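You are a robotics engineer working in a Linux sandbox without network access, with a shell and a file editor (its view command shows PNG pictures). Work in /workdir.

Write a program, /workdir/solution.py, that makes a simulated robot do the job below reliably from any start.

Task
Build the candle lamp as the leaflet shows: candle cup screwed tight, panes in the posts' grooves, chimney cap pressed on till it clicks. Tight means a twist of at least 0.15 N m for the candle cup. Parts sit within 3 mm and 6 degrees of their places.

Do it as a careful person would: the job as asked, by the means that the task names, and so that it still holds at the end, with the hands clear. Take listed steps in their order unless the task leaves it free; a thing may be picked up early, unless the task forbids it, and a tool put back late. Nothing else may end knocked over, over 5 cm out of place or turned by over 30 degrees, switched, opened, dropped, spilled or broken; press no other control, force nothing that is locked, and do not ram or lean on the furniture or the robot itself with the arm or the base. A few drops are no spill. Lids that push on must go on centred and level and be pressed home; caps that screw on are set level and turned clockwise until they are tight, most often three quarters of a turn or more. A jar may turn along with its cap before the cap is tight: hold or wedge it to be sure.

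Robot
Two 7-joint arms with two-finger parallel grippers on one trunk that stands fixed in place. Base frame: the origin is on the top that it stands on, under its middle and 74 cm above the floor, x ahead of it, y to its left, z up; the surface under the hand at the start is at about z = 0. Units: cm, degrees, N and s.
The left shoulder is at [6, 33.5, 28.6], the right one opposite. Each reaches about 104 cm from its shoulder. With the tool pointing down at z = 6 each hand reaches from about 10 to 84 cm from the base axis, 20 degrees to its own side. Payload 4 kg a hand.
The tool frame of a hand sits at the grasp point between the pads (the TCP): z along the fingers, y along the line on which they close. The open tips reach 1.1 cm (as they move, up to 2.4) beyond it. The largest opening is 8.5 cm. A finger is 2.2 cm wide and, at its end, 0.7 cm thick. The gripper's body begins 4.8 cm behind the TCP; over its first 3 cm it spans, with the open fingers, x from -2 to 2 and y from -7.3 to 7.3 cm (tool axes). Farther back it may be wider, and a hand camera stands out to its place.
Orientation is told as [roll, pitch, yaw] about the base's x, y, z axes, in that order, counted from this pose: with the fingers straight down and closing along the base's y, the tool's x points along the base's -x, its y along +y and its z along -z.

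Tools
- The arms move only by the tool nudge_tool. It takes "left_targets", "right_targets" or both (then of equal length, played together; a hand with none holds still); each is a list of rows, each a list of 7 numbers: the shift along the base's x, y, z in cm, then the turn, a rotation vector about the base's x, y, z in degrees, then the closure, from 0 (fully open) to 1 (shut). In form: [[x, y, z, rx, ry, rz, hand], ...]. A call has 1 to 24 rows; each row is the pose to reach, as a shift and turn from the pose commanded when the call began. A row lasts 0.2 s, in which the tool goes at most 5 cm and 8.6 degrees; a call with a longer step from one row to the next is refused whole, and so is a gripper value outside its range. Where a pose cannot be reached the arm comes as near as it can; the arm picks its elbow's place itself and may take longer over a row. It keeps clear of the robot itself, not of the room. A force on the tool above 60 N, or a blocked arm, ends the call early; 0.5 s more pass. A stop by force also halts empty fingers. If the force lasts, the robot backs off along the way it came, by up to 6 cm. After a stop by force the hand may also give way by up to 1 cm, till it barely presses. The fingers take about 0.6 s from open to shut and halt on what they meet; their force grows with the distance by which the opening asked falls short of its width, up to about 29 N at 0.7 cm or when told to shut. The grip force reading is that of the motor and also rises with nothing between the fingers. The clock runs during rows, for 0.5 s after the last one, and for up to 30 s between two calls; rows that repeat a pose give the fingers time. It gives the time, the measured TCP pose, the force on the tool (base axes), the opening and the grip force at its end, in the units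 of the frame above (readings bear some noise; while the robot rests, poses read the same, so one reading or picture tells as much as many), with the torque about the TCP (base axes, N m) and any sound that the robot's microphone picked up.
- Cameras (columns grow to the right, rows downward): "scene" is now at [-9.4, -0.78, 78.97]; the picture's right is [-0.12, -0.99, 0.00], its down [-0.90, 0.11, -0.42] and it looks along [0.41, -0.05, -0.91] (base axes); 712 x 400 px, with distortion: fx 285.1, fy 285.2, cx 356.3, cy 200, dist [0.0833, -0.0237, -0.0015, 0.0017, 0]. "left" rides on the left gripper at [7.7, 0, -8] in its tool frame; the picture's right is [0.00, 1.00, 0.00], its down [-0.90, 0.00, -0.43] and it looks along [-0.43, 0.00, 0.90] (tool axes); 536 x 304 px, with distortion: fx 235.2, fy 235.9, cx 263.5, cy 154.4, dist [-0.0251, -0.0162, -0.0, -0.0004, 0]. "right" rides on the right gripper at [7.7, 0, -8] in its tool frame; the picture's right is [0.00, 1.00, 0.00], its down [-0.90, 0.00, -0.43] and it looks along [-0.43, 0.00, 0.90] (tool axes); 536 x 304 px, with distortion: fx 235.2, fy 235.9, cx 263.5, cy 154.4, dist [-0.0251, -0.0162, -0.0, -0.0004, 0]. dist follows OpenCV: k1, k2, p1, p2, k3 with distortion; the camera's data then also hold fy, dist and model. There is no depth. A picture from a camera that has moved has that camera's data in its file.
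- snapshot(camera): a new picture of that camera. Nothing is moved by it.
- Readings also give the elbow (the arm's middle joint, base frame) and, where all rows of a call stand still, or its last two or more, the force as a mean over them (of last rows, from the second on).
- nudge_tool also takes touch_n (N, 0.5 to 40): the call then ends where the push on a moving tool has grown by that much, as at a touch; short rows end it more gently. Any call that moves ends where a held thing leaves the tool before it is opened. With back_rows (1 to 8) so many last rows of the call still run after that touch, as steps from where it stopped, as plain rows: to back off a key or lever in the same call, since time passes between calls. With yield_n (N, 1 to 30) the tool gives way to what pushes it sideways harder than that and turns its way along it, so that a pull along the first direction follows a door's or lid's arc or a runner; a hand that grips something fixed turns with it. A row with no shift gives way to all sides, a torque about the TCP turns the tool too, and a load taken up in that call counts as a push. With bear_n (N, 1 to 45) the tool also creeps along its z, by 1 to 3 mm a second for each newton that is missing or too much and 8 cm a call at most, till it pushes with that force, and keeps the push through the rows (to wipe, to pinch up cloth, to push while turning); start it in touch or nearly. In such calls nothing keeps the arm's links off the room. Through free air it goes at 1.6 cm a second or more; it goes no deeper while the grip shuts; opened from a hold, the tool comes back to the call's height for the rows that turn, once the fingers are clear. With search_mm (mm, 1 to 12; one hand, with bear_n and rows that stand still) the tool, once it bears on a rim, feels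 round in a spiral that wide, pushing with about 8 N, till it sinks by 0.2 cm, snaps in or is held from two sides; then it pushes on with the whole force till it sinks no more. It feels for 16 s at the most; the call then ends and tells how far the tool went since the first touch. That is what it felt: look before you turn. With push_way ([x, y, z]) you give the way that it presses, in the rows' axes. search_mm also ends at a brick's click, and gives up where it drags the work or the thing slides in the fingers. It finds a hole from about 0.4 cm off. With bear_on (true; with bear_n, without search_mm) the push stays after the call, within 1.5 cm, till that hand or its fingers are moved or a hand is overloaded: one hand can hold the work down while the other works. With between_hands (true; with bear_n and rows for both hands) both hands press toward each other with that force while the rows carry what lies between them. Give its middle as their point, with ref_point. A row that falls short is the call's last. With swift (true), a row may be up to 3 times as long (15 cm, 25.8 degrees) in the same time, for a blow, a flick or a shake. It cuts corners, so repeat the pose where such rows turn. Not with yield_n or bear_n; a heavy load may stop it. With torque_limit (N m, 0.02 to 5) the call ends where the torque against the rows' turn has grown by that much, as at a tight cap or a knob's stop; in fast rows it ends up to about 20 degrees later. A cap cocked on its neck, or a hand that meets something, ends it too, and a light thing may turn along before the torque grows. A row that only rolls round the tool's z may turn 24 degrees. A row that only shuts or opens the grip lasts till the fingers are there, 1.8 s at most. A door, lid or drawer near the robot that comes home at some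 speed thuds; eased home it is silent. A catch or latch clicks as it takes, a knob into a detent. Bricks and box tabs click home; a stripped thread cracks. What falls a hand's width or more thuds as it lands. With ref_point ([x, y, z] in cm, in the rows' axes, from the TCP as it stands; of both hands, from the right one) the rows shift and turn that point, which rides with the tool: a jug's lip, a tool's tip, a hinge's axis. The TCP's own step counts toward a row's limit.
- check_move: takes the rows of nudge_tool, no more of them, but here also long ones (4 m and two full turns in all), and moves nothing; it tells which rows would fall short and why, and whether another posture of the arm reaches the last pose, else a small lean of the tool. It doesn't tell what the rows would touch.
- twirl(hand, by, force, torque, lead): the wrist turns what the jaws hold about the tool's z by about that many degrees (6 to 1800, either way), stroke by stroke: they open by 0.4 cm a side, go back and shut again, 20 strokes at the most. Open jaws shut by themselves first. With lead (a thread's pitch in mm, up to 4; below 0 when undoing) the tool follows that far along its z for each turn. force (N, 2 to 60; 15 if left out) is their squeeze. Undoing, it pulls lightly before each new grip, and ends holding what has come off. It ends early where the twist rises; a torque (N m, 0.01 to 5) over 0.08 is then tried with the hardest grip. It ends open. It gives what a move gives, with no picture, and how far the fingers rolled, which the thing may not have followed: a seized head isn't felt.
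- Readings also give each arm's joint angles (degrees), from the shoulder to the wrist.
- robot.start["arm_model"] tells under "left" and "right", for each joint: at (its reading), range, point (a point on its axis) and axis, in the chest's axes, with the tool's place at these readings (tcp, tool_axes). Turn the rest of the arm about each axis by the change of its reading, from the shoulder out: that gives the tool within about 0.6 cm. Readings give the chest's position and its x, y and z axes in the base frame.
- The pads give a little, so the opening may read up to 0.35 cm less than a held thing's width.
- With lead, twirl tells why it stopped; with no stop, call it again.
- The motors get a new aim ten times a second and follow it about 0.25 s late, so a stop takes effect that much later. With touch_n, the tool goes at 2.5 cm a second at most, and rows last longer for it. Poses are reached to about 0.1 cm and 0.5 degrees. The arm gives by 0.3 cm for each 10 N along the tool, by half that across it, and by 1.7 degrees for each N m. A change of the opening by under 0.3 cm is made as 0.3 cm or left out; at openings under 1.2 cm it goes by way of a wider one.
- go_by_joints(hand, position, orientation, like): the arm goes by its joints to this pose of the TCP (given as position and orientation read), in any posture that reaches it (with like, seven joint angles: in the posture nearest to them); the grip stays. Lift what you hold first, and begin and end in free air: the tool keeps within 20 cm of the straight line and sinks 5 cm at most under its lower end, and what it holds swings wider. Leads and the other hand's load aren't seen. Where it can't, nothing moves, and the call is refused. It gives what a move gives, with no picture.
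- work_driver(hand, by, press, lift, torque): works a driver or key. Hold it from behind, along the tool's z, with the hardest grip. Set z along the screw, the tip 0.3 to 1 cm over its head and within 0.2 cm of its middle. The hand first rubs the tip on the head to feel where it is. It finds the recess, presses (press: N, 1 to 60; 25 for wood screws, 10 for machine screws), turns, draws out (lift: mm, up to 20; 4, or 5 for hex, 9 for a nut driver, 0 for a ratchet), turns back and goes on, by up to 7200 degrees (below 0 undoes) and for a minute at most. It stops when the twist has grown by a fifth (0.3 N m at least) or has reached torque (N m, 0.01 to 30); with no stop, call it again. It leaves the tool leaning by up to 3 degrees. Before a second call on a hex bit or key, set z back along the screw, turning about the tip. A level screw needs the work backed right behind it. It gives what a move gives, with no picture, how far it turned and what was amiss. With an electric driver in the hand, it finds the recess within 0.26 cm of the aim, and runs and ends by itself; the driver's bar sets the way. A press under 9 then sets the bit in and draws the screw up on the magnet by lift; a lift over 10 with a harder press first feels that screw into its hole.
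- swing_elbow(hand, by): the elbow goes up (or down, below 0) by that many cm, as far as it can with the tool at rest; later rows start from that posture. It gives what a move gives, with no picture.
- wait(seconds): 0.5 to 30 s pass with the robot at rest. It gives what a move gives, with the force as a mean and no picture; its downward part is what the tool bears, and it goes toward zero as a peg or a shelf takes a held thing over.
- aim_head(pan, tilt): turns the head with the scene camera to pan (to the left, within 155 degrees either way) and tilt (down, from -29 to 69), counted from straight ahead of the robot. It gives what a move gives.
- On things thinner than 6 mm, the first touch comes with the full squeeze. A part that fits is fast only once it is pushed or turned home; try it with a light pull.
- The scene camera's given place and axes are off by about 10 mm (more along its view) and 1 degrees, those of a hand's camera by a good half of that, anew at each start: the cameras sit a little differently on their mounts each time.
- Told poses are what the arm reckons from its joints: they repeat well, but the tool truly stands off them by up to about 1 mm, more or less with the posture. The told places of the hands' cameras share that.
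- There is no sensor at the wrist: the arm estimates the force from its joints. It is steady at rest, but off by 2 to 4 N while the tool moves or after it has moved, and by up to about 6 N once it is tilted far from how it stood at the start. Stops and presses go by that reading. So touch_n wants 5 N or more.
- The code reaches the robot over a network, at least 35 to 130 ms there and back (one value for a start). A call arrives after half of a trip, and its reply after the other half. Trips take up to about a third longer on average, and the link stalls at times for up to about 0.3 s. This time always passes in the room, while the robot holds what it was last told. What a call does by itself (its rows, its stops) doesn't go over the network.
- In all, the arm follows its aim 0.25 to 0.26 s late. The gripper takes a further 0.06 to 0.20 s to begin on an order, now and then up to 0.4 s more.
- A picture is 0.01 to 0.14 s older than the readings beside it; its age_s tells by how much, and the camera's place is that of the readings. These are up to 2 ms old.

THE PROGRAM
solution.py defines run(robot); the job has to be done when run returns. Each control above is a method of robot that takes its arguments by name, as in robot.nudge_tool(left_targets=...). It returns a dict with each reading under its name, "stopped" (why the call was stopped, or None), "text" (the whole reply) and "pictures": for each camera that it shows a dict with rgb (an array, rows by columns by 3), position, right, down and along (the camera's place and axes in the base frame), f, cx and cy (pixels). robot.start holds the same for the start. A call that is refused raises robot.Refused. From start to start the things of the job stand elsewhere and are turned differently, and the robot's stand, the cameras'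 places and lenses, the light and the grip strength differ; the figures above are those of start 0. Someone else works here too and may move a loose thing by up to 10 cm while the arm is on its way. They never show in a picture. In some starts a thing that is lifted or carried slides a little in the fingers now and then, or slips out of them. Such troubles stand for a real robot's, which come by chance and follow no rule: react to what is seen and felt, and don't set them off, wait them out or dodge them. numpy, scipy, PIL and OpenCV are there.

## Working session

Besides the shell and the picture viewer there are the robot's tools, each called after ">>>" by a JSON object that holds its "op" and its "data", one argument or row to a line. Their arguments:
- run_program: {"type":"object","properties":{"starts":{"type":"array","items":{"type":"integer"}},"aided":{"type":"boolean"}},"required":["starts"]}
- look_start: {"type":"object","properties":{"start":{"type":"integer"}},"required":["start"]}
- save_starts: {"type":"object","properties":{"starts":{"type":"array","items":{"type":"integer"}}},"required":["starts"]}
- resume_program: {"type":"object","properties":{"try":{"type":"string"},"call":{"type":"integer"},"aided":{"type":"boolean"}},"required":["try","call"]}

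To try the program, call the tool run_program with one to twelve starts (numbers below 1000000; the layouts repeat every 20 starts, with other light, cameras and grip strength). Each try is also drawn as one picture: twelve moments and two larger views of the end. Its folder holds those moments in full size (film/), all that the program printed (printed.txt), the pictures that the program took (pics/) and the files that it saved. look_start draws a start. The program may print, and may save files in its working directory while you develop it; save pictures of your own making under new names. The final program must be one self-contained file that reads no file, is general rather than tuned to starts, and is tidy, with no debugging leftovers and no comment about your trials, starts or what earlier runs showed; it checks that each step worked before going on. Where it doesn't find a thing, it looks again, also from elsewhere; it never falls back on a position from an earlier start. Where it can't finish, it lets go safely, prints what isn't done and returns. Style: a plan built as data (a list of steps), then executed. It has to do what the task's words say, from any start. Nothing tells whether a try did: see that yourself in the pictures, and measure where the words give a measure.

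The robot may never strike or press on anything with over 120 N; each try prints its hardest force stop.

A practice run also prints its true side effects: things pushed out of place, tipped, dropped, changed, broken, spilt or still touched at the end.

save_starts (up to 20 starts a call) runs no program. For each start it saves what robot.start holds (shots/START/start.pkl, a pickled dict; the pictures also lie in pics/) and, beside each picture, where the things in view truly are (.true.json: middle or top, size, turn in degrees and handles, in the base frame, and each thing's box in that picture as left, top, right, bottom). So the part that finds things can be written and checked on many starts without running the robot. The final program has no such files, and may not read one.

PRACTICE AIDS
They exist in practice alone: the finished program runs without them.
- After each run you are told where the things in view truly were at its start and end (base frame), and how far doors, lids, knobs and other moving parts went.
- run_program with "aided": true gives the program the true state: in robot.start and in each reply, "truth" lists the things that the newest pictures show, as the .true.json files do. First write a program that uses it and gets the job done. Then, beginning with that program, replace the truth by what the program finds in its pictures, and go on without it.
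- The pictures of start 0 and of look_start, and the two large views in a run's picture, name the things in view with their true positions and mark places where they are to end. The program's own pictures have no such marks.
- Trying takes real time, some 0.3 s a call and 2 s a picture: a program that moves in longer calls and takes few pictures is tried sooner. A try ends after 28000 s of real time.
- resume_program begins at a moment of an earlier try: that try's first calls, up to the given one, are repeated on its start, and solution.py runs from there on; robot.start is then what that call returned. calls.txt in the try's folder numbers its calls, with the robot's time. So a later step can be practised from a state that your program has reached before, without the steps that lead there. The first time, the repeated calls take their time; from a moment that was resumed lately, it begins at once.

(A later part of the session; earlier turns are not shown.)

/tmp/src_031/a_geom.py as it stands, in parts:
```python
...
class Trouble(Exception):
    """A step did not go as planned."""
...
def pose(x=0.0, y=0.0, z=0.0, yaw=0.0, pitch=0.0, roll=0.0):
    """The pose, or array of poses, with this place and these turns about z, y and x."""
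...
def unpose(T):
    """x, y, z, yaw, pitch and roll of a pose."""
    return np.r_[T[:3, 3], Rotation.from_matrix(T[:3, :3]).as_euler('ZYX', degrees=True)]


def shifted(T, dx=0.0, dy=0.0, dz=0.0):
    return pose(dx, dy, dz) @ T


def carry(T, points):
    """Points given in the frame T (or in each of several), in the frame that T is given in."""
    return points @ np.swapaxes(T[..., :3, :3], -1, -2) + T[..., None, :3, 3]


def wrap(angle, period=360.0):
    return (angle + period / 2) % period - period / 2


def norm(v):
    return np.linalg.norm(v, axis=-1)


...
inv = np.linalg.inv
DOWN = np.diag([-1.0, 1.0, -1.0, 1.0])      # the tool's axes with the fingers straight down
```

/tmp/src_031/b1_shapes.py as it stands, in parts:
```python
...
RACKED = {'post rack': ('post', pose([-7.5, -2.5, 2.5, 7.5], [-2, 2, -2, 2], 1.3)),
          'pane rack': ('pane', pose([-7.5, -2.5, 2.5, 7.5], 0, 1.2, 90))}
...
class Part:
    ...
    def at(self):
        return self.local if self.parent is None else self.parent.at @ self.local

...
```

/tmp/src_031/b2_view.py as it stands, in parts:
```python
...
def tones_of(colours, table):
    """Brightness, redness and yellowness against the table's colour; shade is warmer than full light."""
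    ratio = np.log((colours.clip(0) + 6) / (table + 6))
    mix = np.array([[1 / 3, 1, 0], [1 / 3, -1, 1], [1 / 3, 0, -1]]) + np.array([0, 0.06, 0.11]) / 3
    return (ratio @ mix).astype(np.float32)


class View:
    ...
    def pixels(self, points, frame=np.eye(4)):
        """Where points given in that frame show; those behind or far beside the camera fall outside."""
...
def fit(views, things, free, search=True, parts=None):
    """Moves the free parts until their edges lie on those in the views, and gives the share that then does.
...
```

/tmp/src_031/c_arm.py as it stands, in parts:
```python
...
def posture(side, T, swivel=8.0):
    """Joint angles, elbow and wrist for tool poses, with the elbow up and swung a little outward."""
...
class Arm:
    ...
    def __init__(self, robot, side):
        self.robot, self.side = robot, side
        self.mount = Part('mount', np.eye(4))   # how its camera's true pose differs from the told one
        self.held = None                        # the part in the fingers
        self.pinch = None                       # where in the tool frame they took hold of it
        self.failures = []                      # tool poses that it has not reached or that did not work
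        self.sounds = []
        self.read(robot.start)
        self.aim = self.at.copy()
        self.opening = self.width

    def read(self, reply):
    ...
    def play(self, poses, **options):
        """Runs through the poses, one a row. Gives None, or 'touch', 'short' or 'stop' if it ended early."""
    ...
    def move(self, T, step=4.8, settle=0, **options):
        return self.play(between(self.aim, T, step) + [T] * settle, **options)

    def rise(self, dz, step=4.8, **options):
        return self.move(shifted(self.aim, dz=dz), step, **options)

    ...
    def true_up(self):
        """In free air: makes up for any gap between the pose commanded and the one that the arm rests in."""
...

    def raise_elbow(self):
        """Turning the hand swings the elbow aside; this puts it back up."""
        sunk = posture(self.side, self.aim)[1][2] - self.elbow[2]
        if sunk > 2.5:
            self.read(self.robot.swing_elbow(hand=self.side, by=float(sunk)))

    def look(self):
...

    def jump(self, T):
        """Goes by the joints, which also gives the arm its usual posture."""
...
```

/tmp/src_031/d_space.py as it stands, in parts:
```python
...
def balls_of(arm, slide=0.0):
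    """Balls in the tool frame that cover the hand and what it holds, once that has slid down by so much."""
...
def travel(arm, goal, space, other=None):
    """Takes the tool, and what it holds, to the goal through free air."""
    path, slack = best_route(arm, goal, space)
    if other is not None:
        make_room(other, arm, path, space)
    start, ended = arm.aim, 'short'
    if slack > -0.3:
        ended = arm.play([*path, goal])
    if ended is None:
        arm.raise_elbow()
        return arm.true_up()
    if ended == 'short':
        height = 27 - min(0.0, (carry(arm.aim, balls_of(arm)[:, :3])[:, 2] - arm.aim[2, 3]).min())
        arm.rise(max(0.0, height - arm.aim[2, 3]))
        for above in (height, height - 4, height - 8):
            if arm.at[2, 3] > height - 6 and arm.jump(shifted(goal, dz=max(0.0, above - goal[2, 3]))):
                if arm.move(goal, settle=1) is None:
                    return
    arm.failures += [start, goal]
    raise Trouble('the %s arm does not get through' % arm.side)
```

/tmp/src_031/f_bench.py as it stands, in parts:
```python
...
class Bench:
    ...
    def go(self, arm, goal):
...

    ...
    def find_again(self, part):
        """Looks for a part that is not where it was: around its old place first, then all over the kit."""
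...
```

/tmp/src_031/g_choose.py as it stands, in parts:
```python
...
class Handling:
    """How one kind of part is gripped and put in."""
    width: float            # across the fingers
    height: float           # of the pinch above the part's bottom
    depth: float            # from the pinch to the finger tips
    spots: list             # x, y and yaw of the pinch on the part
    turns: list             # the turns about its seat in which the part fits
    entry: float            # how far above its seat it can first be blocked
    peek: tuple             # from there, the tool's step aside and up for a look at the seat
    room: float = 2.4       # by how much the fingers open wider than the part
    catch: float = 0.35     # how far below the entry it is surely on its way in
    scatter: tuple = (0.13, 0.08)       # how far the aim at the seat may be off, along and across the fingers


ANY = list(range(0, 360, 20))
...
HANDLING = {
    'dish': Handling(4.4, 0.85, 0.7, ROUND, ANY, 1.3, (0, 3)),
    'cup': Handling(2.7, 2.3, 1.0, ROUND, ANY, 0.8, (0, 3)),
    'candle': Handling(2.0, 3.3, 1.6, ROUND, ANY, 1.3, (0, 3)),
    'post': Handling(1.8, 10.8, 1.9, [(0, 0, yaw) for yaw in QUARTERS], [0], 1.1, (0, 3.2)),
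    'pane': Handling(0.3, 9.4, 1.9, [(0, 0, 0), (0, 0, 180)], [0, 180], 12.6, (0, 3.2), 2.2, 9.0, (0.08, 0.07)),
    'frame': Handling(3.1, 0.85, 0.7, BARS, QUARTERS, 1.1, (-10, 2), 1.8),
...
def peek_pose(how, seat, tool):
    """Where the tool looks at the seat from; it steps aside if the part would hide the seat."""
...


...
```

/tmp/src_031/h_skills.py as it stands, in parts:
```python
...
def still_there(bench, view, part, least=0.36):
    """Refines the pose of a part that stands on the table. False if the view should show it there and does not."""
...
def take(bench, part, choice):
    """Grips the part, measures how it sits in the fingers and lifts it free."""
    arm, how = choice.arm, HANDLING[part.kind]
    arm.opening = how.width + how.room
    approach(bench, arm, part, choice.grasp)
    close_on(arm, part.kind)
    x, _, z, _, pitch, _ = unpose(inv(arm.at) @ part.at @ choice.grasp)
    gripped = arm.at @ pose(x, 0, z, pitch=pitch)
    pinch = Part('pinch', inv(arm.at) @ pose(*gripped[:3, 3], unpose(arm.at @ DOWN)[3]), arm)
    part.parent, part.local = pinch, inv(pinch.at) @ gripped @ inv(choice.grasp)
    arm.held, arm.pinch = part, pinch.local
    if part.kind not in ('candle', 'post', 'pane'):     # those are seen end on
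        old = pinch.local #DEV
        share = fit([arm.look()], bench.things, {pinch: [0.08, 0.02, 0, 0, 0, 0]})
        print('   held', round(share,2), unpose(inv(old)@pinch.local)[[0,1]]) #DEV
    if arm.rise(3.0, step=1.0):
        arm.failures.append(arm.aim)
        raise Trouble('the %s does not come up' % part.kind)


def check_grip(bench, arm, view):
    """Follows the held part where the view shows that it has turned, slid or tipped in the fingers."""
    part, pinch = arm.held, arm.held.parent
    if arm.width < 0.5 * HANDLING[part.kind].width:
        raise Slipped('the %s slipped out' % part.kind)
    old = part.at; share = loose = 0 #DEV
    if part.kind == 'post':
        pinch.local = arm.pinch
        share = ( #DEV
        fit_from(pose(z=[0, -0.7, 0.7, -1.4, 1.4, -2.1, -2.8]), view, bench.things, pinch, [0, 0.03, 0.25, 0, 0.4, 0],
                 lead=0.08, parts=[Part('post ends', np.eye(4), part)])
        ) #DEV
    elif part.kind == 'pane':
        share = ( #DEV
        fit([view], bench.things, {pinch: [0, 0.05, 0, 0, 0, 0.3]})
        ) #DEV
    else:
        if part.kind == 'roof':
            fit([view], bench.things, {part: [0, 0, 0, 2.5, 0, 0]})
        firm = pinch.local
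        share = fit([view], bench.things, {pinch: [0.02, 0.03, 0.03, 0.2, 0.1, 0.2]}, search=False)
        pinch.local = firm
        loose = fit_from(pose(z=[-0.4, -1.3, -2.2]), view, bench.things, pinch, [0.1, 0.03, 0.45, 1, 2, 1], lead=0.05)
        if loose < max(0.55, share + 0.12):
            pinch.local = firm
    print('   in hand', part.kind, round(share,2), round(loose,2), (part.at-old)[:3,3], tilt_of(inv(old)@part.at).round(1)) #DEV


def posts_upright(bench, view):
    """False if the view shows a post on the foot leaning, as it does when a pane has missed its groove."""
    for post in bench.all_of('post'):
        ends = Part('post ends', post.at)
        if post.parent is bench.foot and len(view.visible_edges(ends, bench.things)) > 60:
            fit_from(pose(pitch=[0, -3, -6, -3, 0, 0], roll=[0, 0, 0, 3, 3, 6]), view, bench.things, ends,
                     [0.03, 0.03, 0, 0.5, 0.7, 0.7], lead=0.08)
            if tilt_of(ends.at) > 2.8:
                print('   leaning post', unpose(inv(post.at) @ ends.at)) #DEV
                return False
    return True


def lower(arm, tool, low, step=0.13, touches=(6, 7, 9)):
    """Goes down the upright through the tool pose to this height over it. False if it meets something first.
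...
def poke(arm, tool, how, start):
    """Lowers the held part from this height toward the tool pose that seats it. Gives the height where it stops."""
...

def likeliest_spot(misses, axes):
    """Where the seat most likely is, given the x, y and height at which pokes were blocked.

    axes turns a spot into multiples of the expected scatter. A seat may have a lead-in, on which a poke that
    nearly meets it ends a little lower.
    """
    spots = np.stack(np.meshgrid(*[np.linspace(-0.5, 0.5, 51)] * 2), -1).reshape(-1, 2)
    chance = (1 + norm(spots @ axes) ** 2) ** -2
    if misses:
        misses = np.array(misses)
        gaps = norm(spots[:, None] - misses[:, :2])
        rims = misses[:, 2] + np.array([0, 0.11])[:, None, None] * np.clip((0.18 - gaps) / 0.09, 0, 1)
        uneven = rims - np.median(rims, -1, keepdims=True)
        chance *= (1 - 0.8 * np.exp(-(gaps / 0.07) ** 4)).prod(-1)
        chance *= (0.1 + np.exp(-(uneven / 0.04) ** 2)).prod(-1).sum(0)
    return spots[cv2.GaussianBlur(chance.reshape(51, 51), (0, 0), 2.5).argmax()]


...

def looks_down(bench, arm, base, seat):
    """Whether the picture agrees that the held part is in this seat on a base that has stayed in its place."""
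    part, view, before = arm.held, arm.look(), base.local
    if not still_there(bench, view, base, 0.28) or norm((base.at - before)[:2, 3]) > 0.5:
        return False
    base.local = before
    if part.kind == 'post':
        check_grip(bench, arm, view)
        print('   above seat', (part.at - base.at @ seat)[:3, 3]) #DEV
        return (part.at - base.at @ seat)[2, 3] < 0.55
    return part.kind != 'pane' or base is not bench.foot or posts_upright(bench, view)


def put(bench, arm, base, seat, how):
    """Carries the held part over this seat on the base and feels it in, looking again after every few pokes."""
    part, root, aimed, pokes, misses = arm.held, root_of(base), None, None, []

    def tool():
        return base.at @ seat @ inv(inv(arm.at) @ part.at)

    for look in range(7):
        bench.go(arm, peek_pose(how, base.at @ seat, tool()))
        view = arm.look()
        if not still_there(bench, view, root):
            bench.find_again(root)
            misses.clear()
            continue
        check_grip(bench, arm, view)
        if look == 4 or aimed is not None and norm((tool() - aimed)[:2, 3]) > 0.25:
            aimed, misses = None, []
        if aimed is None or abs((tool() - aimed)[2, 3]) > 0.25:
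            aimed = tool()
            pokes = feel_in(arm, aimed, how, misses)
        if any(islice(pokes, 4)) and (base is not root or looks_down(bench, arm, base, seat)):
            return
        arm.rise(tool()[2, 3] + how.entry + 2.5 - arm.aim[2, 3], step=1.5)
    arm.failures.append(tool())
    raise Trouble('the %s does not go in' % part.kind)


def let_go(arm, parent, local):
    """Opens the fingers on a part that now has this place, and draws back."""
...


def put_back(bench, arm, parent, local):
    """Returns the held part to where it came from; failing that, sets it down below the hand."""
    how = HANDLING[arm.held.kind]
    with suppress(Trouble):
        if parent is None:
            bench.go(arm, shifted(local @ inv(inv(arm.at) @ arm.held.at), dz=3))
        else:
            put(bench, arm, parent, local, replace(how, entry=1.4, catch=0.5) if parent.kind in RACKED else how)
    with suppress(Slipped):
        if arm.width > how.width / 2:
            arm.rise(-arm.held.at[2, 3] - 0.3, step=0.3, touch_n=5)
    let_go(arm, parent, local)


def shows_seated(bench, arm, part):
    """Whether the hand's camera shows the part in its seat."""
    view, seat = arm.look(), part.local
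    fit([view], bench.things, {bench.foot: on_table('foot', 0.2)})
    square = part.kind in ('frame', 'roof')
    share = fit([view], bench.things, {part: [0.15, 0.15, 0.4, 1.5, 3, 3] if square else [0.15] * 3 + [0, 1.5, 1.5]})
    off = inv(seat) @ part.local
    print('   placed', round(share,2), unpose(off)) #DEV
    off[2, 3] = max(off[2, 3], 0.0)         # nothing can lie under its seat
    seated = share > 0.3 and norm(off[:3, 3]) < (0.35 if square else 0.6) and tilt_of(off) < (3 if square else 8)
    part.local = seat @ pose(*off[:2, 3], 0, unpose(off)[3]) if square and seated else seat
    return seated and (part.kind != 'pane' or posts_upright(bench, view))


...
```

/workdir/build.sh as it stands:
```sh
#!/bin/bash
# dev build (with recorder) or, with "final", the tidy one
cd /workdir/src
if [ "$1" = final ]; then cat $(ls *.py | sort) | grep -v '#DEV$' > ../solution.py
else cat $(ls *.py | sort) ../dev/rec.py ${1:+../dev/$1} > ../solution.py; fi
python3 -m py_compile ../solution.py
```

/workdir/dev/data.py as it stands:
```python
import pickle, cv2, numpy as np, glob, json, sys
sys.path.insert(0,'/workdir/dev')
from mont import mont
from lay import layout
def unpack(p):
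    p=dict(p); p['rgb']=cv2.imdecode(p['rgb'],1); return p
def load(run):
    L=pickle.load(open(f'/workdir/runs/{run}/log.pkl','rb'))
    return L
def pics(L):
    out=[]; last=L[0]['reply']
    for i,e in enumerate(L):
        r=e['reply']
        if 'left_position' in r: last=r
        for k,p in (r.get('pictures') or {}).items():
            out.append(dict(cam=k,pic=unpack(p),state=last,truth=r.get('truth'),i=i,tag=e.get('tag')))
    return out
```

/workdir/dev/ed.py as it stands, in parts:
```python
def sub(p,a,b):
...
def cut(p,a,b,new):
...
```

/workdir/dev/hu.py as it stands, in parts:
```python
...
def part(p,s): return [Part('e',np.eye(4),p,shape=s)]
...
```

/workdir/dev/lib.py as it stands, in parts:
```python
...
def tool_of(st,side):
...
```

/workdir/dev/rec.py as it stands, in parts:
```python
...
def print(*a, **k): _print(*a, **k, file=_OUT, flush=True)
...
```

```bash
cd /workdir && ls runs | tail -5 && ls runs/031* && cat dev/pr.py | head -40 && cat dev/rep.py && cat dev/calls.py
```

```text
031_start75
031_start76
031_start77
031_start78
031_start79
runs/031_start60:
calls.txt
film
film.png
fits.pkl
log.pkl
out.txt
pics
printed.txt
solution.py

runs/031_start63:
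calls.txt
film
film.png
fits.pkl
log.pkl
out.txt
pics
printed.txt
solution.py

runs/031_start67:
calls.txt
film
film.png
fits.pkl
log.pkl
out.txt
pics
printed.txt
solution.py

runs/031_start69:
calls.txt
film
film.png
fits.pkl
log.pkl
out.txt
pics
printed.txt
solution.py

runs/031_start70:
calls.txt
film
film.png
fits.pkl
log.pkl
out.txt
pics
printed.txt
solution.py

runs/031_start71:
calls.txt
film
film.png
fits.pkl
log.pkl
out.txt
pics
printed.txt
solution.py

runs/031_start74:
calls.txt
film
film.png
fits.pkl
log.pkl
out.txt
pics
printed.txt
solution.py

runs/031_start75:
calls.txt
film
film.png
fits.pkl
log.pkl
out.txt
pics
printed.txt
solution.py

runs/031_start76:
calls.txt
film
film.png
fits.pkl
log.pkl
out.txt
pics
printed.txt
solution.py

runs/031_start77:
calls.txt
film
film.png
fits.pkl
log.pkl
out.txt
pics
printed.txt
solution.py

runs/031_start78:
calls.txt
film
film.png
fits.pkl
log.pkl
out.txt
pics
printed.txt
solution.py

runs/031_start79:
calls.txt
film
film.png
fits.pkl
log.pkl
out.txt
pics
printed.txt
solution.py
from lib import *
O=pickle.load(open('/tmp/panes.pkl','rb'))
def view_of(d,o):
    v=View.__new__(View); v.__dict__.update(d); v.mount=Part('mount',o['mount']); v.mount.table=o['table']; v.fingers=[Part('fingers',d['hand'][0],shape=finger_shape(d['hand'][1]))]; return v
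def setup(o):
    v=view_of(o['view'],o)
    P=[Part(k,T) for k,T in o['state']]; p=P[o['k']]; tool=Part('tool',v.hand[0]); A=v.hand[0]@o['rel']@pose(z=9.4)
    pinch=Part('pinch',inv(v.hand[0])@pose(*A[:3,3],unpose(v.hand[0]@DOWN)[3]),tool); p.parent,p.local=pinch,inv(pinch.at)@v.hand[0]@o['rel']
    return v,P,p,pinch
def Rof(o): return pose(yaw=unpose(o['view']['hand'][0]@DOWN)[3])[:3,:3]
def err(o,p): return ((p.at@pose(z=5.65))[:3,3]-o['truth']['centre'])@Rof(o)
def ferr(o,P):
    f=[p for p in P if p.kind=='foot'][0]
    return np.r_[((f.at[:3,3]-[*o['foot']['centre'][:2],0])@Rof(o))[:2],wrap(unpose(f.at)[3]-o['foot']['yaw'],90)] if o['foot'] else np.full(3,np.nan)
def lean(o): return unpose(o['view']['hand'][0]@DOWN)[4]
if __name__=='__main__':
    E=[]
    for o in O:
        if o['n']==1:
            v,P,p,pinch=setup(o); e=err(o,p); f=ferr(o,P); E.append(np.r_[e,f])
            if abs(e[0]-f[0])>.13 or abs(e[1]-f[1])>.13 or abs(e[2])>.2 or o['truth']['tilt']>1 or len(o['pokes'])>1: print(o['run'],o['call'],o['tag'][:6],o['side'][0],'lean %3.0f'%lean(o),e,'tilt',o['truth']['tilt'],'foot',f,'pokes',[round((K@o['rel'])[2,3]-2,2) for K in o['pokes']])
    E=np.array(E); print(len(E),np.nanmean(E,0),np.nanstd(E,0),np.nanstd(E[:,:2]-E[:,3:5],0))
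"""rep.py NNN : compact report of a batch"""
import sys,glob,re
for d in sorted(glob.glob(f'/workdir/runs/{sys.argv[1]}_start*'),key=lambda d:int(d.split('start')[1])):
    T=open(d+'/out.txt').read().split('\n'); o=d.split('start')[1]+':'; cur=None
    for l in T:
        if l and not l.startswith(' '):
            w=l.split()
            if l.startswith(('Stopped','The lamp')): o+=' => '+l.split('Not done')[0]
            else:
                k=next((x for x in w if x in('dish','candle','post','pane','frame','roof','cap','screw','press')),w[0]); k='cup' if 'candle cup' in l else 'cap' if 'chimney' in l else k
                o+=' '+k[:4]+('L' if ' left ' in l else 'R')
        elif 'retry:' in l: o+='{'+l.split('retry: ')[1][4:]+'}'
        elif 'poke' in l: o+='.'
        elif 'push' in l: o+='p'
        elif 'left the tool' in l: o+='[DROP]'
        elif '[stop]' in l and 'torque' not in l: o+='[STOP]'
        elif '[short]' in l: o+='[short]'
        elif '[jump]' in l: o+='j'
        elif 'looking again' in l: o+='[MOVED '+l.split('for ')[1]+']'
        elif '[heard]' in l: o+='<'+l.split(None,2)[2][:12]+'>'
    print(o)
"""calls.py run a b : calls a..b"""
from lib import *
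L=load(sys.argv[1]); a,b=map(int,sys.argv[2:4])
for i in range(a,min(b+1,len(L))):
    e=L[i]; r=e['reply']; k=e.get('args',{}); side='left' if 'left_targets' in k or k.get('hand')=='left' or k.get('camera')=='left' else 'right'
    rows=k.get(side+'_targets'); o={x:y for x,y in k.items() if 'targets' not in x}
    if e['kind']=='snapshot': print(i,'snap',side); continue
    print(i,e['kind'][:6],side[0],rows and len(rows),rows and np.array(rows[-1]),o,'->',np.array(r[side+'_position']),np.array(r[side+'_orientation']),'F',np.array(r[side+'_contact_force']),'w',r[side+'_grip_width'],(r['stopped'] or '')[:70],e['tag'][:8])
```

```bash
cd /workdir/dev && cat lib.py && cat > flip.py <<'E'
from lib import *
import glob,os
for d in sorted(glob.glob('/workdir/runs/02[6-9]_*')+glob.glob('/workdir/runs/03*_*')):
    if not os.path.exists(d+'/log.pkl'): continue
    L=pickle.load(open(d+'/log.pkl','rb')); out=[]
    for side in ('left','right'):
        state=False
        for i,e in enumerate(L):
            r=e['reply']
            if side+'_joint angles' not in r: continue
            q=np.array(r[side+'_joint angles']); ro,pi,ya=r[side+'_orientation']; T=pose(*r[side+'_position'],ya,pi,ro)@DOWN
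            m=posture(side,T)[0]
            flip=abs(wrap(q[0]-m[0]))>90 and abs(q[1])>15
            if flip!=state: out.append((side[0],i,flip,e.get('tag','')[:6],q[:3].round().tolist(),m[:3].round().tolist())); state=flip
    if out: print(d[-11:],len(L)); [print('   ',o) for o in out]
E
python3 flip.py 2>&1 | head -150
```

```text
import sys,time; sys.path.insert(0,'/workdir/dev')
from data import *
import glob as _g
for _f in sorted(_g.glob('/workdir/src/*.py')): exec(compile(open(_f).read(),_f,'exec'))
np.set_printoptions(precision=2,suppress=True,linewidth=220)
def tool_of(st,side):
    r,p,y=st[side+'_orientation']; return pose(*st[side+'_position'],y,p,r)@DOWN
def mkviews(L):
    M={k:Part('mount',np.eye(4)) for k in ('left','right','scene')}; V=[]
    for p in pics(L):
        c=p['cam']; v=View(p['pic'],M[c],None if c=='scene' else (tool_of(p['state'],c),p['state'][c+'_grip_width'])); v.cam=c; v.i=p['i']; v.truth=p['truth']; v.tag=p['tag']; V.append(v)
    return V,M
NAMES={'lamp foot':'foot','drip dish':'dish','lamp candle':'candle','grooved post':'post','amber pane':'pane','lamp top frame':'frame','lamp roof':'roof','candle cup':'cup','chimney cap':'cap'}
def truth_of(V):
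    T=[]
    for v in V:
        for t in v.truth or []:
            if t['name'] in NAMES and not any(u['name']==t['name'] and norm(np.array(u['centre'])-t['centre'])<.5 for u in T): T.append(t)
    return T
def true_parts(T):
    return [Part(NAMES[t['name']],pose(t['centre'][0],t['centre'][1],t['foot_top_z'][0],t['yaw'])) for t in T]
def draw(v,parts,things=None,scale=3,pad=12,box=None,gamma=.75):
    things=things or parts
    U=[v.pixels(v.visible_edges(p,things)[:,:3],p.at) for p in parts]; uv=np.vstack(U)
    if box is None:
        if not len(uv): return np.zeros((10,10,3),np.uint8)
        lo=np.maximum(uv.min(0)-pad,0).astype(int); hi=(uv.max(0)+pad).astype(int)
    else: lo,hi=np.array(box[:2]),np.array(box[2:])
    im=cv2.resize(np.ascontiguousarray(v.rgb[lo[1]:hi[1],lo[0]:hi[0]]),None,fx=scale,fy=scale,interpolation=cv2.INTER_CUBIC)
    im=(255*(im/255.)**gamma).astype(np.uint8)
    for p in uv: cv2.circle(im,tuple(((p-lo+.5)*scale*16-8).astype(int)),13,(0,255,255),-1,cv2.LINE_AA,4)
    return im
029_start35 391
    ('r', 32, np.True_, '', [135.0, -24.0, 96.0], [-12.0, 10.0, -35.0])
    ('r', 33, np.False_, '', [145.0, -13.0, 119.0], [-12.0, 10.0, -35.0])
    ('r', 35, np.True_, '', [176.0, -42.0, 94.0], [28.0, 22.0, -17.0])
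    ('r', 37, np.False_, '', [30.0, 25.0, -16.0], [31.0, 25.0, -16.0])
029_start39 336
    ('l', 331, np.True_, 'chimne', [-91.0, -15.0, -54.0], [16.0, -10.0, 28.0])
    ('l', 333, np.False_, 'chimne', [-95.0, -9.0, -65.0], [36.0, -7.0, 49.0])
030_start30 323
    ('r', 292, np.True_, 'roof o', [61.0, -24.0, 76.0], [-129.0, 6.0, -100.0])
    ('r', 293, np.False_, 'roof o', [49.0, -10.0, 77.0], [-128.0, 6.0, -99.0])
030_start41 338
    ('l', 132, np.True_, 'candle', [174.0, -55.0, 102.0], [29.0, 31.0, -15.0])
    ('l', 135, np.False_, 'candle', [31.0, 26.0, -15.0], [32.0, 26.0, -16.0])
    ('r', 31, np.True_, '', [133.0, -30.0, 88.0], [-14.0, 10.0, -37.0])
    ('r', 32, np.False_, '', [141.0, -13.0, 116.0], [-14.0, 10.0, -37.0])
    ('r', 34, np.True_, '', [175.0, -42.0, 95.0], [28.0, 22.0, -17.0])
    ('r', 36, np.False_, '', [29.0, 24.0, -16.0], [29.0, 24.0, -16.0])
030_start42 353
    ('l', 0, np.True_, '', [118.0, -42.0, 71.0], [-39.0, 8.0, -43.0])
    ('l', 9, np.False_, '', [129.0, -27.0, 45.0], [81.0, -14.0, 18.0])
030_start53 505
    ('r', 237, np.True_, 'pane 1', [80.0, -24.0, 120.0], [-71.0, 16.0, -27.0])
    ('r', 240, np.False_, 'pane 1', [25.0, 1.0, 43.0], [-88.0, 6.0, -78.0])
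    ('r', 367, np.True_, 'pane 1', [71.0, -16.0, 112.0], [-85.0, 10.0, -42.0])
    ('r', 372, np.False_, 'pane 1', [69.0, -15.0, 110.0], [-88.0, 9.0, -45.0])
    ('r', 373, np.True_, 'pane 1', [73.0, -17.0, 114.0], [-81.0, 11.0, -38.0])
    ('r', 381, np.False_, 'pane 1', [46.0, -9.0, 88.0], [-124.0, 6.0, -83.0])
    ('r', 484, np.True_, 'chimne', [65.0, -51.0, 115.0], [-80.0, 31.0, -15.0])
    ('r', 499, np.False_, 'chimne', [104.0, 5.0, 122.0], [-106.0, 5.0, -104.0])
031_start69 373
    ('r', 250, np.True_, 'pane 2', [146.0, -29.0, 104.0], [1.0, 15.0, -28.0])
    ('r', 256, np.False_, 'pane 2', [165.0, -12.0, 108.0], [11.0, 9.0, -44.0])
    ('r', 259, np.True_, 'pane 2', [168.0, -16.0, 109.0], [17.0, 10.0, -38.0])
    ('r', 268, np.False_, 'pane 3', [74.0, -41.0, 59.0], [29.0, -5.0, 63.0])
031_start76 421
    ('l', 13, np.True_, '', [135.0, -26.0, 93.0], [-12.0, 10.0, -35.0])
    ('l', 14, np.False_, '', [145.0, -13.0, 120.0], [-12.0, 10.0, -35.0])
    ('l', 16, np.True_, '', [175.0, -39.0, 99.0], [28.0, 22.0, -17.0])
    ('l', 18, np.False_, '', [30.0, 25.0, -16.0], [30.0, 25.0, -16.0])
    ('r', 263, np.True_, 'pane 3', [124.0, -40.0, 120.0], [-25.0, 27.0, -17.0])
031_start78 363
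    ('r', 317, np.True_, 'top fr', [-88.0, -26.0, -66.0], [60.0, -8.0, 46.0])
    ('r', 318, np.False_, 'top fr', [-66.0, -10.0, -62.0], [61.0, -8.0, 47.0])
```

```bash
cd /workdir/dev && cat > flip2.py <<'E'
from lib import *
import glob,os
d,side,a,b=sys.argv[1],sys.argv[2],int(sys.argv[3]),int(sys.argv[4])
L=pickle.load(open('/workdir/runs/'+d+'/log.pkl','rb'))
for i in range(a,b):
    e=L[i]; r=e['reply']
    if side+'_joint angles' not in r or e['kind']=='snapshot': continue
    k=e.get('args',{})
    if not(side+'_targets' in k or k.get('hand')==side): continue
    q=np.array(r[side+'_joint angles']); T=tool_of(r,side); m,el,_=posture(side,T)
    print(i,e['kind'][:5],e['tag'][:6],unpose(T@DOWN).round(),q.round(),m.round(),(np.array(r[side+'_elbow'])-el).round(),(r['stopped'] or '')[:20])
E
python3 flip2.py 031_start76 right 235 290; echo;  python3 flip2.py 031_start69 right 240 275; echo; python3 flip2.py 030_start41 left 110 140
```

```text
263 nudge pane 3 [ 44. -22.  17.  88. -39.  -1.] [124. -40. 120. 119.  -9.  38. -82.] [-25.  27. -17. 117. -43.  50. -50.] [ -1. -13.  -5.] 
264 swing pane 3 [ 44. -22.  17.  89. -40.  -2.] [142. -29. 151. 118. -36.  48. -53.] [-25.  27. -17. 117. -44.  50. -50.] [-1. -2. -0.] 
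266 nudge pane 3 [ 44. -16.  11.  89. -40.  -2.] [147. -40. 145. 122. -38.  31. -53.] [-14.  35. -14. 121. -56.  39. -40.] [-0. -7. -2.] 
267 nudge pane 3 [ 44. -16.  11.  89. -40.  -1.] [147. -40. 145. 122. -38.  31. -53.] [-14.  35. -14. 121. -56.  39. -40.] [-0. -7. -2.] 
268 nudge pane 3 [ 44. -16.  14.  89. -40.  -1.] [147. -35. 146. 120. -38.  36. -56.] [-15.  31. -15. 120. -52.  42. -46.] [-0. -5. -1.] 
269 nudge pane 3 [  32.  -13.   29. -153.  -39.   -1.] [176. -59.  93.  79.  27. 117. -57.] [ 26.  34. -13.  76.  -2. 109. -13.] [ 15. -11. -13.] 
270 nudge pane 3 [  32.  -13.   31. -153.  -39.   -1.] [175. -54.  98.  77.  23. 118. -52.] [ 25.  33. -13.  75.  -2. 111. -13.] [ 13. -11. -10.] 
271 nudge pane 3 [ 44. -16.  16.  89. -40.  -1.] [130. -46. 116. 120.   1.  31. -96.] [-16.  29. -16. 118. -49.  45. -50.] [  1. -16.  -7.] 
272 swing pane 3 [ 44. -16.  16.  89. -40.  -1.] [154. -30. 156. 119. -43.  43. -52.] [-16.  29. -16. 118. -49.  45. -50.] [-0. -2. -0.] 
274 nudge pane 3 [ 44. -16.  16.  88. -40.  -2.] [153. -30. 156. 120. -44.  42. -51.] [-16.  29. -16. 120. -51.  43. -49.] [-0. -2. -0.] 
275 nudge pane 3 [ 44. -16.  13.  88. -40.  -2.] [145. -37. 143. 122. -37.  32. -56.] [-15.  33. -15. 121. -55.  40. -42.] [-0. -7. -2.] 
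276 nudge pane 3 [ 44. -16.  13.  88. -40.  -2.] [145. -37. 143. 122. -37.  32. -56.] [-15.  33. -15. 121. -55.  40. -43.] [-0. -7. -2.] stopped in row 3 (ri
277 nudge pane 3 [ 44. -16.  13.  88. -40.  -2.] [145. -37. 143. 122. -37.  32. -56.] [-15.  33. -15. 121. -55.  40. -43.] [-0. -7. -2.] 
278 nudge pane 3 [ 44. -16.  14.  88. -40.  -2.] [145. -35. 143. 122. -36.  34. -57.] [-16.  31. -15. 121. -53.  42. -46.] [-0. -6. -2.] 
279 nudge pane 3 [ 44. -16.  13.  88. -40.  -2.] [145. -37. 143. 122. -36.  32. -56.] [-15.  33. -15. 121. -55.  40. -42.] [-0. -7. -2.] stopped in row 13 (r
280 nudge pane 3 [ 44. -16.  13.  88. -40.  -2.] [145. -37. 143. 122. -36.  32. -56.] [-15.  33. -15. 121. -55.  40. -42.] [-0. -7. -2.] 
281 nudge pane 3 [ 44. -17.  14.  88. -40.  -2.] [144. -35. 142. 122. -36.  34. -58.] [-16.  31. -15. 121. -53.  42. -46.] [-0. -6. -2.] 
282 nudge pane 3 [ 44. -17.  13.  88. -40.  -2.] [144. -38. 142. 122. -36.  32. -57.] [-15.  33. -15. 121. -55.  40. -43.] [-0. -7. -2.] stopped in row 14 (r
283 nudge pane 3 [ 44. -17.  13.  88. -40.  -2.] [144. -38. 142. 122. -36.  32. -57.] [-15.  33. -15. 121. -55.  40. -43.] [-0. -7. -2.] 
284 nudge pane 3 [ 44. -17.  14.  88. -40.  -2.] [144. -35. 142. 122. -35.  34. -58.] [-16.  31. -15. 121. -53.  42. -46.] [-0. -6. -2.] 
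285 nudge pane 3 [ 44. -17.  13.  88. -40.  -2.] [144. -38. 142. 122. -35.  31. -57.] [-15.  33. -15. 121. -55.  40. -43.] [-0. -7. -2.] stopped in row 14 (r
286 nudge pane 3 [ 44. -17.  13.  88. -40.  -2.] [144. -38. 142. 122. -35.  31. -57.] [-15.  33. -15. 121. -55.  40. -43.] [-0. -7. -2.] 
287 nudge pane 3 [ 44. -17.  15.  88. -40.  -2.] [143. -34. 141. 121. -35.  35. -60.] [-16.  29. -16. 120. -51.  43. -48.] [-0. -6. -2.] 
288 nudge pane 3 [ 44. -17.  16.  88. -40.  -2.] [143. -33. 141. 121. -34.  36. -61.] [-16.  29. -16. 120. -51.  44. -49.] [-0. -6. -1.] 

250 nudge pane 2 [ 38. -20.  19. -85.   0.   1.] [146. -29. 104. 117.  34.  59.  36.] [  1.  15. -28. 115.   9.  51.  61.] [  7. -10.  -4.] 
251 swing pane 2 [ 38. -20.  19. -86.   0.   1.] [159. -18. 130. 117.  18.  52.  55.] [  1.  15. -28. 115.   9.  51.  61.] [ 1. -3. -1.] 
253 nudge pane 2 [ 38. -20.  11. -85.   0.   1.] [165. -29. 133. 123.  34.  40.  40.] [  9.  23. -19. 122.  13.  36.  57.] [ 3. -6. -2.] 
254 nudge pane 2 [ 38. -20.  11. -86.   0.   1.] [165. -29. 134. 124.  34.  40.  40.] [  9.  23. -19. 122.  14.  35.  57.] [ 3. -6. -2.] 
255 nudge pane 2 [ 38. -20.  14. -86.   0.   1.] [160. -26. 128. 121.  29.  45.  44.] [  6.  20. -22. 119.  11.  42.  59.] [ 3. -6. -2.] 
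256 nudge pane 2 [ 28.  -7.  28. -93.   1.   0.] [165. -12. 108. 108.  12.  68.  26.] [ 11.   9. -44. 106.   6.  68.  29.] [ 2. -1. -0.] 
258 nudge pane 2 [ 28.  -7.  28. -93.   0.   0.] [164. -13. 107. 108.  13.  68.  25.] [ 11.   9. -44. 106.   6.  68.  29.] [ 3. -2. -1.] 
259 nudge pane 2 [ 28.  -8.  25. -93.   1.   0.] [168. -16. 109. 112.  17.  63.  21.] [ 17.  10. -38. 110.   7.  62.  29.] [ 4. -3. -1.] 
260 nudge pane 2 [ 28.  -8.  23. -93.   1.   0.] [169. -19. 108. 114.  21.  61.  16.] [ 20.  11. -35. 112.   7.  59.  29.] [ 6. -4. -1.] 
261 nudge pane 2 [ 28.  -7.  14. -93.   0.   0.] [176. -38. 105. 123.  46.  55. -10.] [ 32.  20. -22. 121.  11.  41.  25.] [14. -8. -6.] 
262 nudge pane 2 [ 28.  -8.  12. -93.   0.   0.] [176. -48.  99. 124.  57.  61. -21.] [ 34.  22. -20. 122.  12.  37.  24.] [ 18.  -9. -10.] stopped in row 17 (r
263 nudge pane 2 [ 28.  -8.  12. -93.   0.   0.] [176. -48.  99. 124.  57.  61. -21.] [ 34.  22. -20. 122.  12.  37.  24.] [ 18.  -9. -10.] 
265 nudge pane 2 [ 28.  -8.  12. -93.   0.   0.] [175. -48.  99. 125.  57.  61. -21.] [ 34.  22. -20. 122.  12.  37.  24.] [ 18. -10. -10.] 
266 nudge pane 2 [ 28.  -8.  20. -93.   1.   0.] [169. -42.  88. 118.  45.  71. -13.] [ 25.  14. -30. 115.   8.  53.  28.] [18. -8. -9.] 
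268 nudge pane 3 [ 29. -53.  38. 140.   0.  -0.] [ 74. -41.  59.  96.  36. 104. -51.] [29. -5. 63. 95.  4. 87. -6.] [ -3. -24. -10.] 
269 swing pane 3 [ 29. -53.  38. 140.   0.  -0.] [ 38. -11.  68.  96.  10.  88. -11.] [29. -5. 63. 95.  5. 87. -6.] [-2. -3. -0.] 

132 nudge candle [42.  5. 14. 16.  0. -0.] [174. -55. 102. 100.  56.  74.  78.] [ 29.  31. -15.  98.   9.  52. 117.] [ 15.  12. -11.] 
133 nudge candle [42.  3. 13. 10.  0. -0.] [175. -66.  91.  99.  66.  85.  77.] [ 30.  33. -14.  96.   9.  51. 122.] [ 18.  13. -18.] 
134 nudge candle [42.  3. 29. 10.  0. -0.] [175. -51.  86.  83.  52.  97.  88.] [ 28.  24. -17.  81.   6.  76. 125.] [ 17.   9. -12.] 
135 go_by candle [43.  1. 29. -0. -0.  0.] [ 31.  26. -15.  78.   7.  77. 134.] [ 32.  26. -16.  77.   7.  78. 133.] [0. 0. 0.] 
136 nudge candle [43.  1. 12. -0. -0.  0.] [ 31.  36. -15.  94.  11.  51. 130.] [ 33.  36. -13.  94.  10.  51. 130.] [ 1.  1. -0.] 
138 nudge candle [43.  1.  4. -0. -0.  0.] [ 32.  44. -13.  98.  15.  40. 127.] [ 34.  44. -12.  97.  13.  40. 128.] [ 1.  1. -0.] 
139 nudge candle [43.  1.  4. -0. -0.  0.] [ 32.  44. -13.  98.  15.  40. 127.] [ 34.  44. -12.  97.  13.  40. 128.] [ 1.  1. -0.] 
```

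```bash
cd /workdir && python3 - <<'E'
import glob,re
import numpy as np
n=0
for d in sorted(glob.glob('runs/02[4-9]_*')+glob.glob('runs/03*_*')):
    try: T=open(d+'/out.txt').read().split('\n')
    except: continue
    cur=None;H=[]
    for l in T+['x']:
        if l and not l.startswith(' '):
            if cur and H:
                n+=1
                if len(H)>1 or abs(H[0][0])>.3: print(d[5:],cur[:6],H[:14])
            cur=l if l.startswith('pane') else None; H=[]
        elif cur and l.strip().startswith('poke'):
            v=[float(x) for x in re.findall(r'-?\d+\.\d*',l)]; H.append((v[2],round(v[5])))
print(n)
E
```

```text
024_start27 pane 1 [(3.02, 1), (3.03, 1), (2.99, 2), (3.0, 2), (3.0, 2), (3.0, 2), (2.99, 2), (2.98, 3), (4.97, 0), (3.22, 2), (3.23, 2), (3.21, 2), (4.22, 8), (4.25, 3)]
024_start29 pane 2 [(11.98, 0), (0.46, 2)]
024_start29 pane 4 [(11.51, 1), (11.53, 1), (11.52, 2), (11.54, 3), (0.03, 3)]
024_start30 pane 1 [(11.48, 4), (11.54, 4), (1.03, 4)]
024_start30 pane 2 [(0.96, 5), (1.26, 4), (11.51, 4), (2.77, 1), (1.42, 5)]
024_start30 pane 3 [(11.51, 7), (11.52, 4), (11.48, 3), (-0.0, 4), (11.52, 6), (11.52, 3), (0.01, 4), (0.01, 3), (12.57, 2), (-0.01, 4), (0.01, 4), (0.01, 4), (2.09, 3), (2.11, 3)]
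024_start30 pane 3 [(12.58, 5), (12.61, 5), (11.54, 5), (0.01, 5), (0.03, 6), (11.71, 3), (0.38, 6), (0.38, 5), (0.38, 5), (0.79, 4), (0.76, 4)]
024_start30 pane 3 [(12.58, 4), (12.59, 4), (12.59, 4), (12.55, 3), (12.59, 5), (12.57, 3), (12.57, 4), (12.57, 3), (12.57, 3), (12.58, 3), (12.58, 3), (12.56, 3), (12.55, 3), (12.57, 4)]
024_start30 pane 3 [(-0.06, 4), (-0.04, 4), (-0.02, 4), (-0.02, 4), (-0.01, 4), (-0.01, 5), (0.56, 4), (2.0, 1), (2.13, 4), (0.52, 3)]
024_start30 pane 3 [(-0.01, 5), (-0.02, 4), (-0.0, 5), (0.02, 4), (0.42, 4), (0.42, 4), (0.41, 4), (0.41, 4), (1.77, 4), (1.77, 4), (1.77, 5), (1.77, 4)]
024_start32 pane 1 [(11.98, 4), (11.98, 4), (11.98, 3), (0.48, 4)]
024_start37 pane 1 [(0.62, 4)]
029_start23 pane 4 [(0.43, 6)]
029_start27 pane 3 [(11.9, 0), (0.41, 2)]
029_start35 pane 2 [(11.46, 2), (11.56, 3), (-0.02, 5)]
029_start39 pane 3 [(11.51, 1), (-0.02, 5)]
030_start52 pane 2 [(11.47, -1), (-0.0, 3)]
030_start53 pane 1 [(2.84, 5), (2.83, 4), (2.83, 3), (2.82, 4), (2.81, 4), (2.82, 3), (2.82, 5), (2.79, 4), (2.79, 4), (2.79, 2), (2.8, 4), (2.78, 5), (2.82, 5), (2.8, 4)]
031_start60 pane 1 [(11.5, 2), (-0.01, 6)]
031_start63 pane 4 [(11.49, 4), (-0.02, 4)]
031_start67 pane 1 [(0.38, 4)]
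031_start70 pane 1 [(11.54, -2), (0.97, 1)]
031_start70 pane 2 [(3.09, 2)]
031_start70 pane 3 [(11.51, -2), (0.01, 1)]
031_start70 pane 4 [(3.82, 0), (3.17, 0), (2.49, -1), (1.45, 3), (2.58, -1), (0.02, 1), (0.66, 1)]
031_start71 pane 4 [(12.59, 1), (12.6, 1), (12.58, 1), (12.45, -1), (12.44, 0), (12.42, 1), (12.43, 2), (12.42, 1), (12.55, -1), (12.45, 0), (12.46, 0), (12.45, 2), (12.41, -1), (12.41, 1)]
031_start71 pane 4 [(11.1, 0), (6.87, 2), (6.89, 2), (7.32, 2), (6.66, 2), (5.63, 3), (5.18, 2), (-0.5, 3), (-0.43, 3), (-0.43, 1), (-0.43, 2)]
031_start74 pane 2 [(1.98, 4)]
031_start74 pane 4 [(0.39, 3)]
031_start75 pane 4 [(11.52, 3), (0.04, 4)]
031_start76 pane 3 [(1.58, 7), (1.58, 7), (1.59, 6), (1.58, 6), (1.58, 6), (1.58, 6), (1.57, 7), (1.58, 7), (1.57, 7), (1.57, 6), (1.57, 6), (1.57, 7), (1.55, 7), (1.57, 6)]
031_start78 pane 2 [(11.5, 3), (0.01, 6)]
031_start79 pane 1 [(0.68, 3)]
149
```

```bash
cd /workdir/dev && cat > e40.py <<'E'
from ed import *
H='h_skills.py'
sub(H,"[0.03, 0.03, 0, 0.5, 0.7, 0.7], lead=0.08)","[0.03, 0.03, 0, 0.5, 0.7, 0.7], lead=0.08, parts=[ends])")
sub(H,'''def check_grip(bench, arm, view):
    """Follows the held part where the view shows that it has turned, slid or tipped in the fingers."""
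''','''def pane_shift(view, pane):
    """How far along itself the lower end of a held pane lies from where it is thought to be; 0 if that is not clear.

    Seen from straight above, the pane is an amber line, which ends at its lower corner.
    """
    eye, shifts = (inv(pane.at) @ view.at)[0, 3], np.linspace(-2, 2, 201)
    x, y = np.meshgrid(np.sign(eye) * 3.5 + shifts, [-0.45, 0, 0.45])
    colours = view.colours(view.pixels(np.stack([x, y, 0 * x], -1), pane.at))
    beside, line, other_side = tones_of(colours, view.mount.table)[..., 1:].sum(-1)
    step = np.sign(shifts[70:-70] * eye) * np.exp(-(shifts[70:-70] / 0.35) ** 2)
    merit = np.convolve(line - (beside + other_side) / 2, step / step.clip(0).sum(), 'same') - 0.3 * np.abs(shifts)
    best = 30 + merit[30:-30].argmax()
    return shifts[best] if merit[best] > 0.3 and abs(eye) > 4.3 else 0.0


def check_grip(bench, arm, view, poked=True):
    """Follows the held part where the view shows that it has turned, slid or tipped in the fingers."""
''')
sub(H,'''        fit([view], bench.things, {pinch: [0, 0.05, 0, 0, 0, 0.3]})
        ) #DEV
''','''        fit([view], bench.things, {pinch: [0, 0.05, 0, 0, 0, 0.3]})
        ) #DEV
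        shift = pane_shift(view, part)
        loose = shift #DEV
        if not poked:       # until it has met something, a large shift is more likely a slide down the fingers
            shift *= np.exp(-(shift / 0.3) ** 2)
        pinch.local = pinch.local @ pose(pitch=np.degrees(shift * part.local[0, 0] / part.local[2, 3]))
''')
cut(H,'def likeliest_spot','def looks_down','''def likeliest_spot(misses, how):
    """Where along and across the fingers the seat most likely is, given the spots and heights of blocked pokes.

    A seat may have a lead-in, on which a poke that nearly meets it ends a little lower. A pane that has met a
    post's peg is off along itself by more than its play.
    """
    spots = np.stack(np.meshgrid(*[np.linspace(-0.5, 0.5, 51)] * 2), -1).reshape(-1, 2)
    chance = (1 + norm(spots / how.scatter) ** 2) ** -2
    if misses:
        misses = np.array(misses)
        ways = spots[:, None] - misses[:, :2]
        rims = misses[:, 2] + np.array([0, 0.11])[:, None, None] * np.clip((0.18 - norm(ways)) / 0.09, 0, 1)
        uneven = rims - np.median(rims, -1, keepdims=True)
        chance *= (1 - 0.8 * np.exp(-(norm(ways) / 0.07) ** 4)).prod(-1)
        chance *= (0.1 + np.exp(-(uneven / 0.04) ** 2)).prod(-1).sum(0)
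        chance[((misses[:, 2] > 12.2) & (np.abs(ways[..., 0]) < 0.17)).any(-1)] *= 1e-4
    return spots[cv2.GaussianBlur(chance.reshape(51, 51), (0, 0), 2.5).argmax()]


def feel_in(arm, tool, how, misses):
    """Pokes at, and then around, the tool pose that should seat the held part; yields whether it is down.

    The part may have slid down in the fingers, so a poke is in if it ends clearly deeper than the seat's rim
    should be, or than another poke has ended.
    """
    bottom, axes = (inv(arm.at) @ arm.held.at)[:, 3], pose(yaw=unpose(tool @ DOWN)[3])[:2, :2]
    rim, start, aims, lags = how.entry, how.entry + how.peek[1], {}, [np.zeros(2)]
    while True:
        if aims and min(aims) < rim - how.catch:
            aim, start = aims.pop(min(aims)), rim + 0.5
        else:
            aim = likeliest_spot(misses, how) - np.mean(lags, 0)
        height = poke(arm, shifted(tool, *axes @ aim), how, start)
        got = ((arm.at - tool) @ bottom)[:2] @ axes
        print('     aim', aim, 'got', got) #DEV
        misses.append([*got, height])
        down = -0.55 < height < rim - how.catch
        if down and height > rim - how.entry + 0.15 and arm.held.kind != 'pane':
            arm.rise(-0.5 - height, step=0.2, touch_n=11)
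            print('   push', (arm.at-tool)[:3,3], arm.force) #DEV
        yield down
        if not down:
            aims[height] = aim
        lags.append(got - aim)
        rim = max(rim, height)
        start = rim + min(how.entry, 1.2) + 0.2


def follow_slide(arm):
    """A pane that is blocked well above the posts' pegs or shoulders has slid down in the fingers by that much."""
    pinch, height = arm.held.parent, arm.held.at[2, 3]
    slide = height - (14.6 if height > 14.2 else 13.5)
    if slide > 0.25:
        print('   slide', slide) #DEV
        pinch.local = inv(arm.at) @ shifted(pinch.at, dz=-slide)
    return slide > 0.25


''')
cut(H,'    for look in range(7):','    arm.failures.append(tool())','''    for poked in range(0, 28, how.pokes):
        bench.go(arm, peek_pose(how, base.at @ seat, tool()))
        view = arm.look()
        if not still_there(bench, view, root):
            bench.find_again(root)
            misses.clear()
            continue
        check_grip(bench, arm, view, aimed is not None)
        off = None if aimed is None else (aimed @ inv(arm.at) @ part.at - base.at @ seat)[:3, 3]
        if off is None or poked == 16 or norm(off[:2]) > 2 * how.scatter[0]:
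            misses.clear()
        if not misses or abs(off[2]) > 0.25:
            aimed = tool()
            pokes = feel_in(arm, aimed, how, misses)
        if any(islice(pokes, how.pokes)) and (base is not root or looks_down(bench, arm, base, seat)):
            return
        if part.kind == 'pane' and follow_slide(arm):
            misses.clear()
        arm.rise(tool()[2, 3] + how.entry + 2.5 - arm.aim[2, 3], step=1.5)
''')
cut(H,'def put_back','def shows_seated','''def put_back(bench, arm, parent, local):
    """Returns the held part to where it came from, by feel and then by sight; failing that, sets it down below."""
    how = HANDLING[arm.held.kind]
    if parent is not None and parent.kind in RACKED:
        how = replace(how, entry=1.5, catch=0.5, scatter=(0.1, 0.06), pokes=4)
    with suppress(Trouble):
        bench.go(arm, shifted(arm.taken_at, dz=how.entry + 3))
        if parent is not None and not any(islice(feel_in(arm, arm.taken_at, how, []), 4)):
            arm.rise(3, step=1.5)
            put(bench, arm, parent, local, how)
    with suppress(Slipped):
        if arm.width > how.width / 2:
            arm.rise(-arm.held.at[2, 3] - 0.3, step=0.3, touch_n=5)
    let_go(arm, parent, local)


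''')
sub(H,"    arm.held, arm.pinch = part, pinch.local\n","    arm.held, arm.pinch, arm.taken_at = part, pinch.local, arm.at\n")
sub('c_arm.py',"        self.failures = []  ","        self.taken_at = None                    # the tool's pose as they did\n        self.failures = []  ")
sub('g_choose.py',"along and across the fingers\n","along and across the fingers\n    pokes: int = 4          # how many pokes at the seat are made between two looks\n")
sub('g_choose.py',"2.2, 9.0, (0.08, 0.07)),","2.2, 9.0, (0.04, 0.09), 1),")
sub('c_arm.py','''    def raise_elbow(self):''','''    def flipped(self):
        """Whether the shoulder has swung over backward on the way, which leaves its first joint little room."""
        return abs(self.joints[1]) > 15 and abs(wrap(self.joints[0] - posture(self.side, self.aim)[0][0])) > 90

    def raise_elbow(self):''')
cut('d_space.py','''    if ended is None:
        arm.raise_elbow()''',None,'''    if ended == 'short' or ended is None and arm.flipped() and not arm.held:
        height = 27 - min(0.0, (carry(arm.aim, balls_of(arm)[:, :3])[:, 2] - arm.aim[2, 3]).min())
        arm.rise(max(0.0, height - arm.aim[2, 3]))
        stops = [shifted(goal, dz=max(0.0, above - goal[2, 3])) for above in (height, height - 4, height - 8)]
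        if any(arm.at[2, 3] > height - 6 and arm.jump(stop) for stop in stops) or ended is None:
            ended = arm.move(goal, settle=1)
    if ended is not None:
        arm.failures += [start, goal]
        raise Trouble('the %s arm does not get through' % arm.side)
    arm.raise_elbow()
    arm.true_up()
''')
E
python3 e40.py && cd .. && ./build.sh && sed -n '/^def travel/,/^# ----/p' src/d_space.py
```

```text
def travel(arm, goal, space, other=None):
    """Takes the tool, and what it holds, to the goal through free air."""
    path, slack = best_route(arm, goal, space)
    if other is not None:
        make_room(other, arm, path, space)
    start, ended = arm.aim, 'short'
    if slack > -0.3:
        ended = arm.play([*path, goal])
    if ended == 'short' or ended is None and arm.flipped() and not arm.held:
        height = 27 - min(0.0, (carry(arm.aim, balls_of(arm)[:, :3])[:, 2] - arm.aim[2, 3]).min())
        arm.rise(max(0.0, height - arm.aim[2, 3]))
        stops = [shifted(goal, dz=max(0.0, above - goal[2, 3])) for above in (height, height - 4, height - 8)]
        if any(arm.at[2, 3] > height - 6 and arm.jump(stop) for stop in stops) or ended is None:
            ended = arm.move(goal, settle=1)
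    if ended is not None:
        arm.failures += [start, goal]
        raise Trouble('the %s arm does not get through' % arm.side)
    arm.raise_elbow()
    arm.true_up()
```

```bash
cd /workdir && cat > dev/xbias.py <<'E'
_put = put; _N = [0]
BIAS = [(0.27, 0), (-0.27, 0.05), (0, 0.17), (0.22, -0.15)]
def put(bench, arm, base, seat, how):
    if arm.held.kind == 'pane' and base is bench.foot and _N[0] < 4:
        seat = seat @ pose(*BIAS[_N[0]]); print('   BIAS', BIAS[_N[0]]); _N[0] += 1
    return _put(bench, arm, base, seat, how)
E
./build.sh xbias.py
```

```text
(no output)
```

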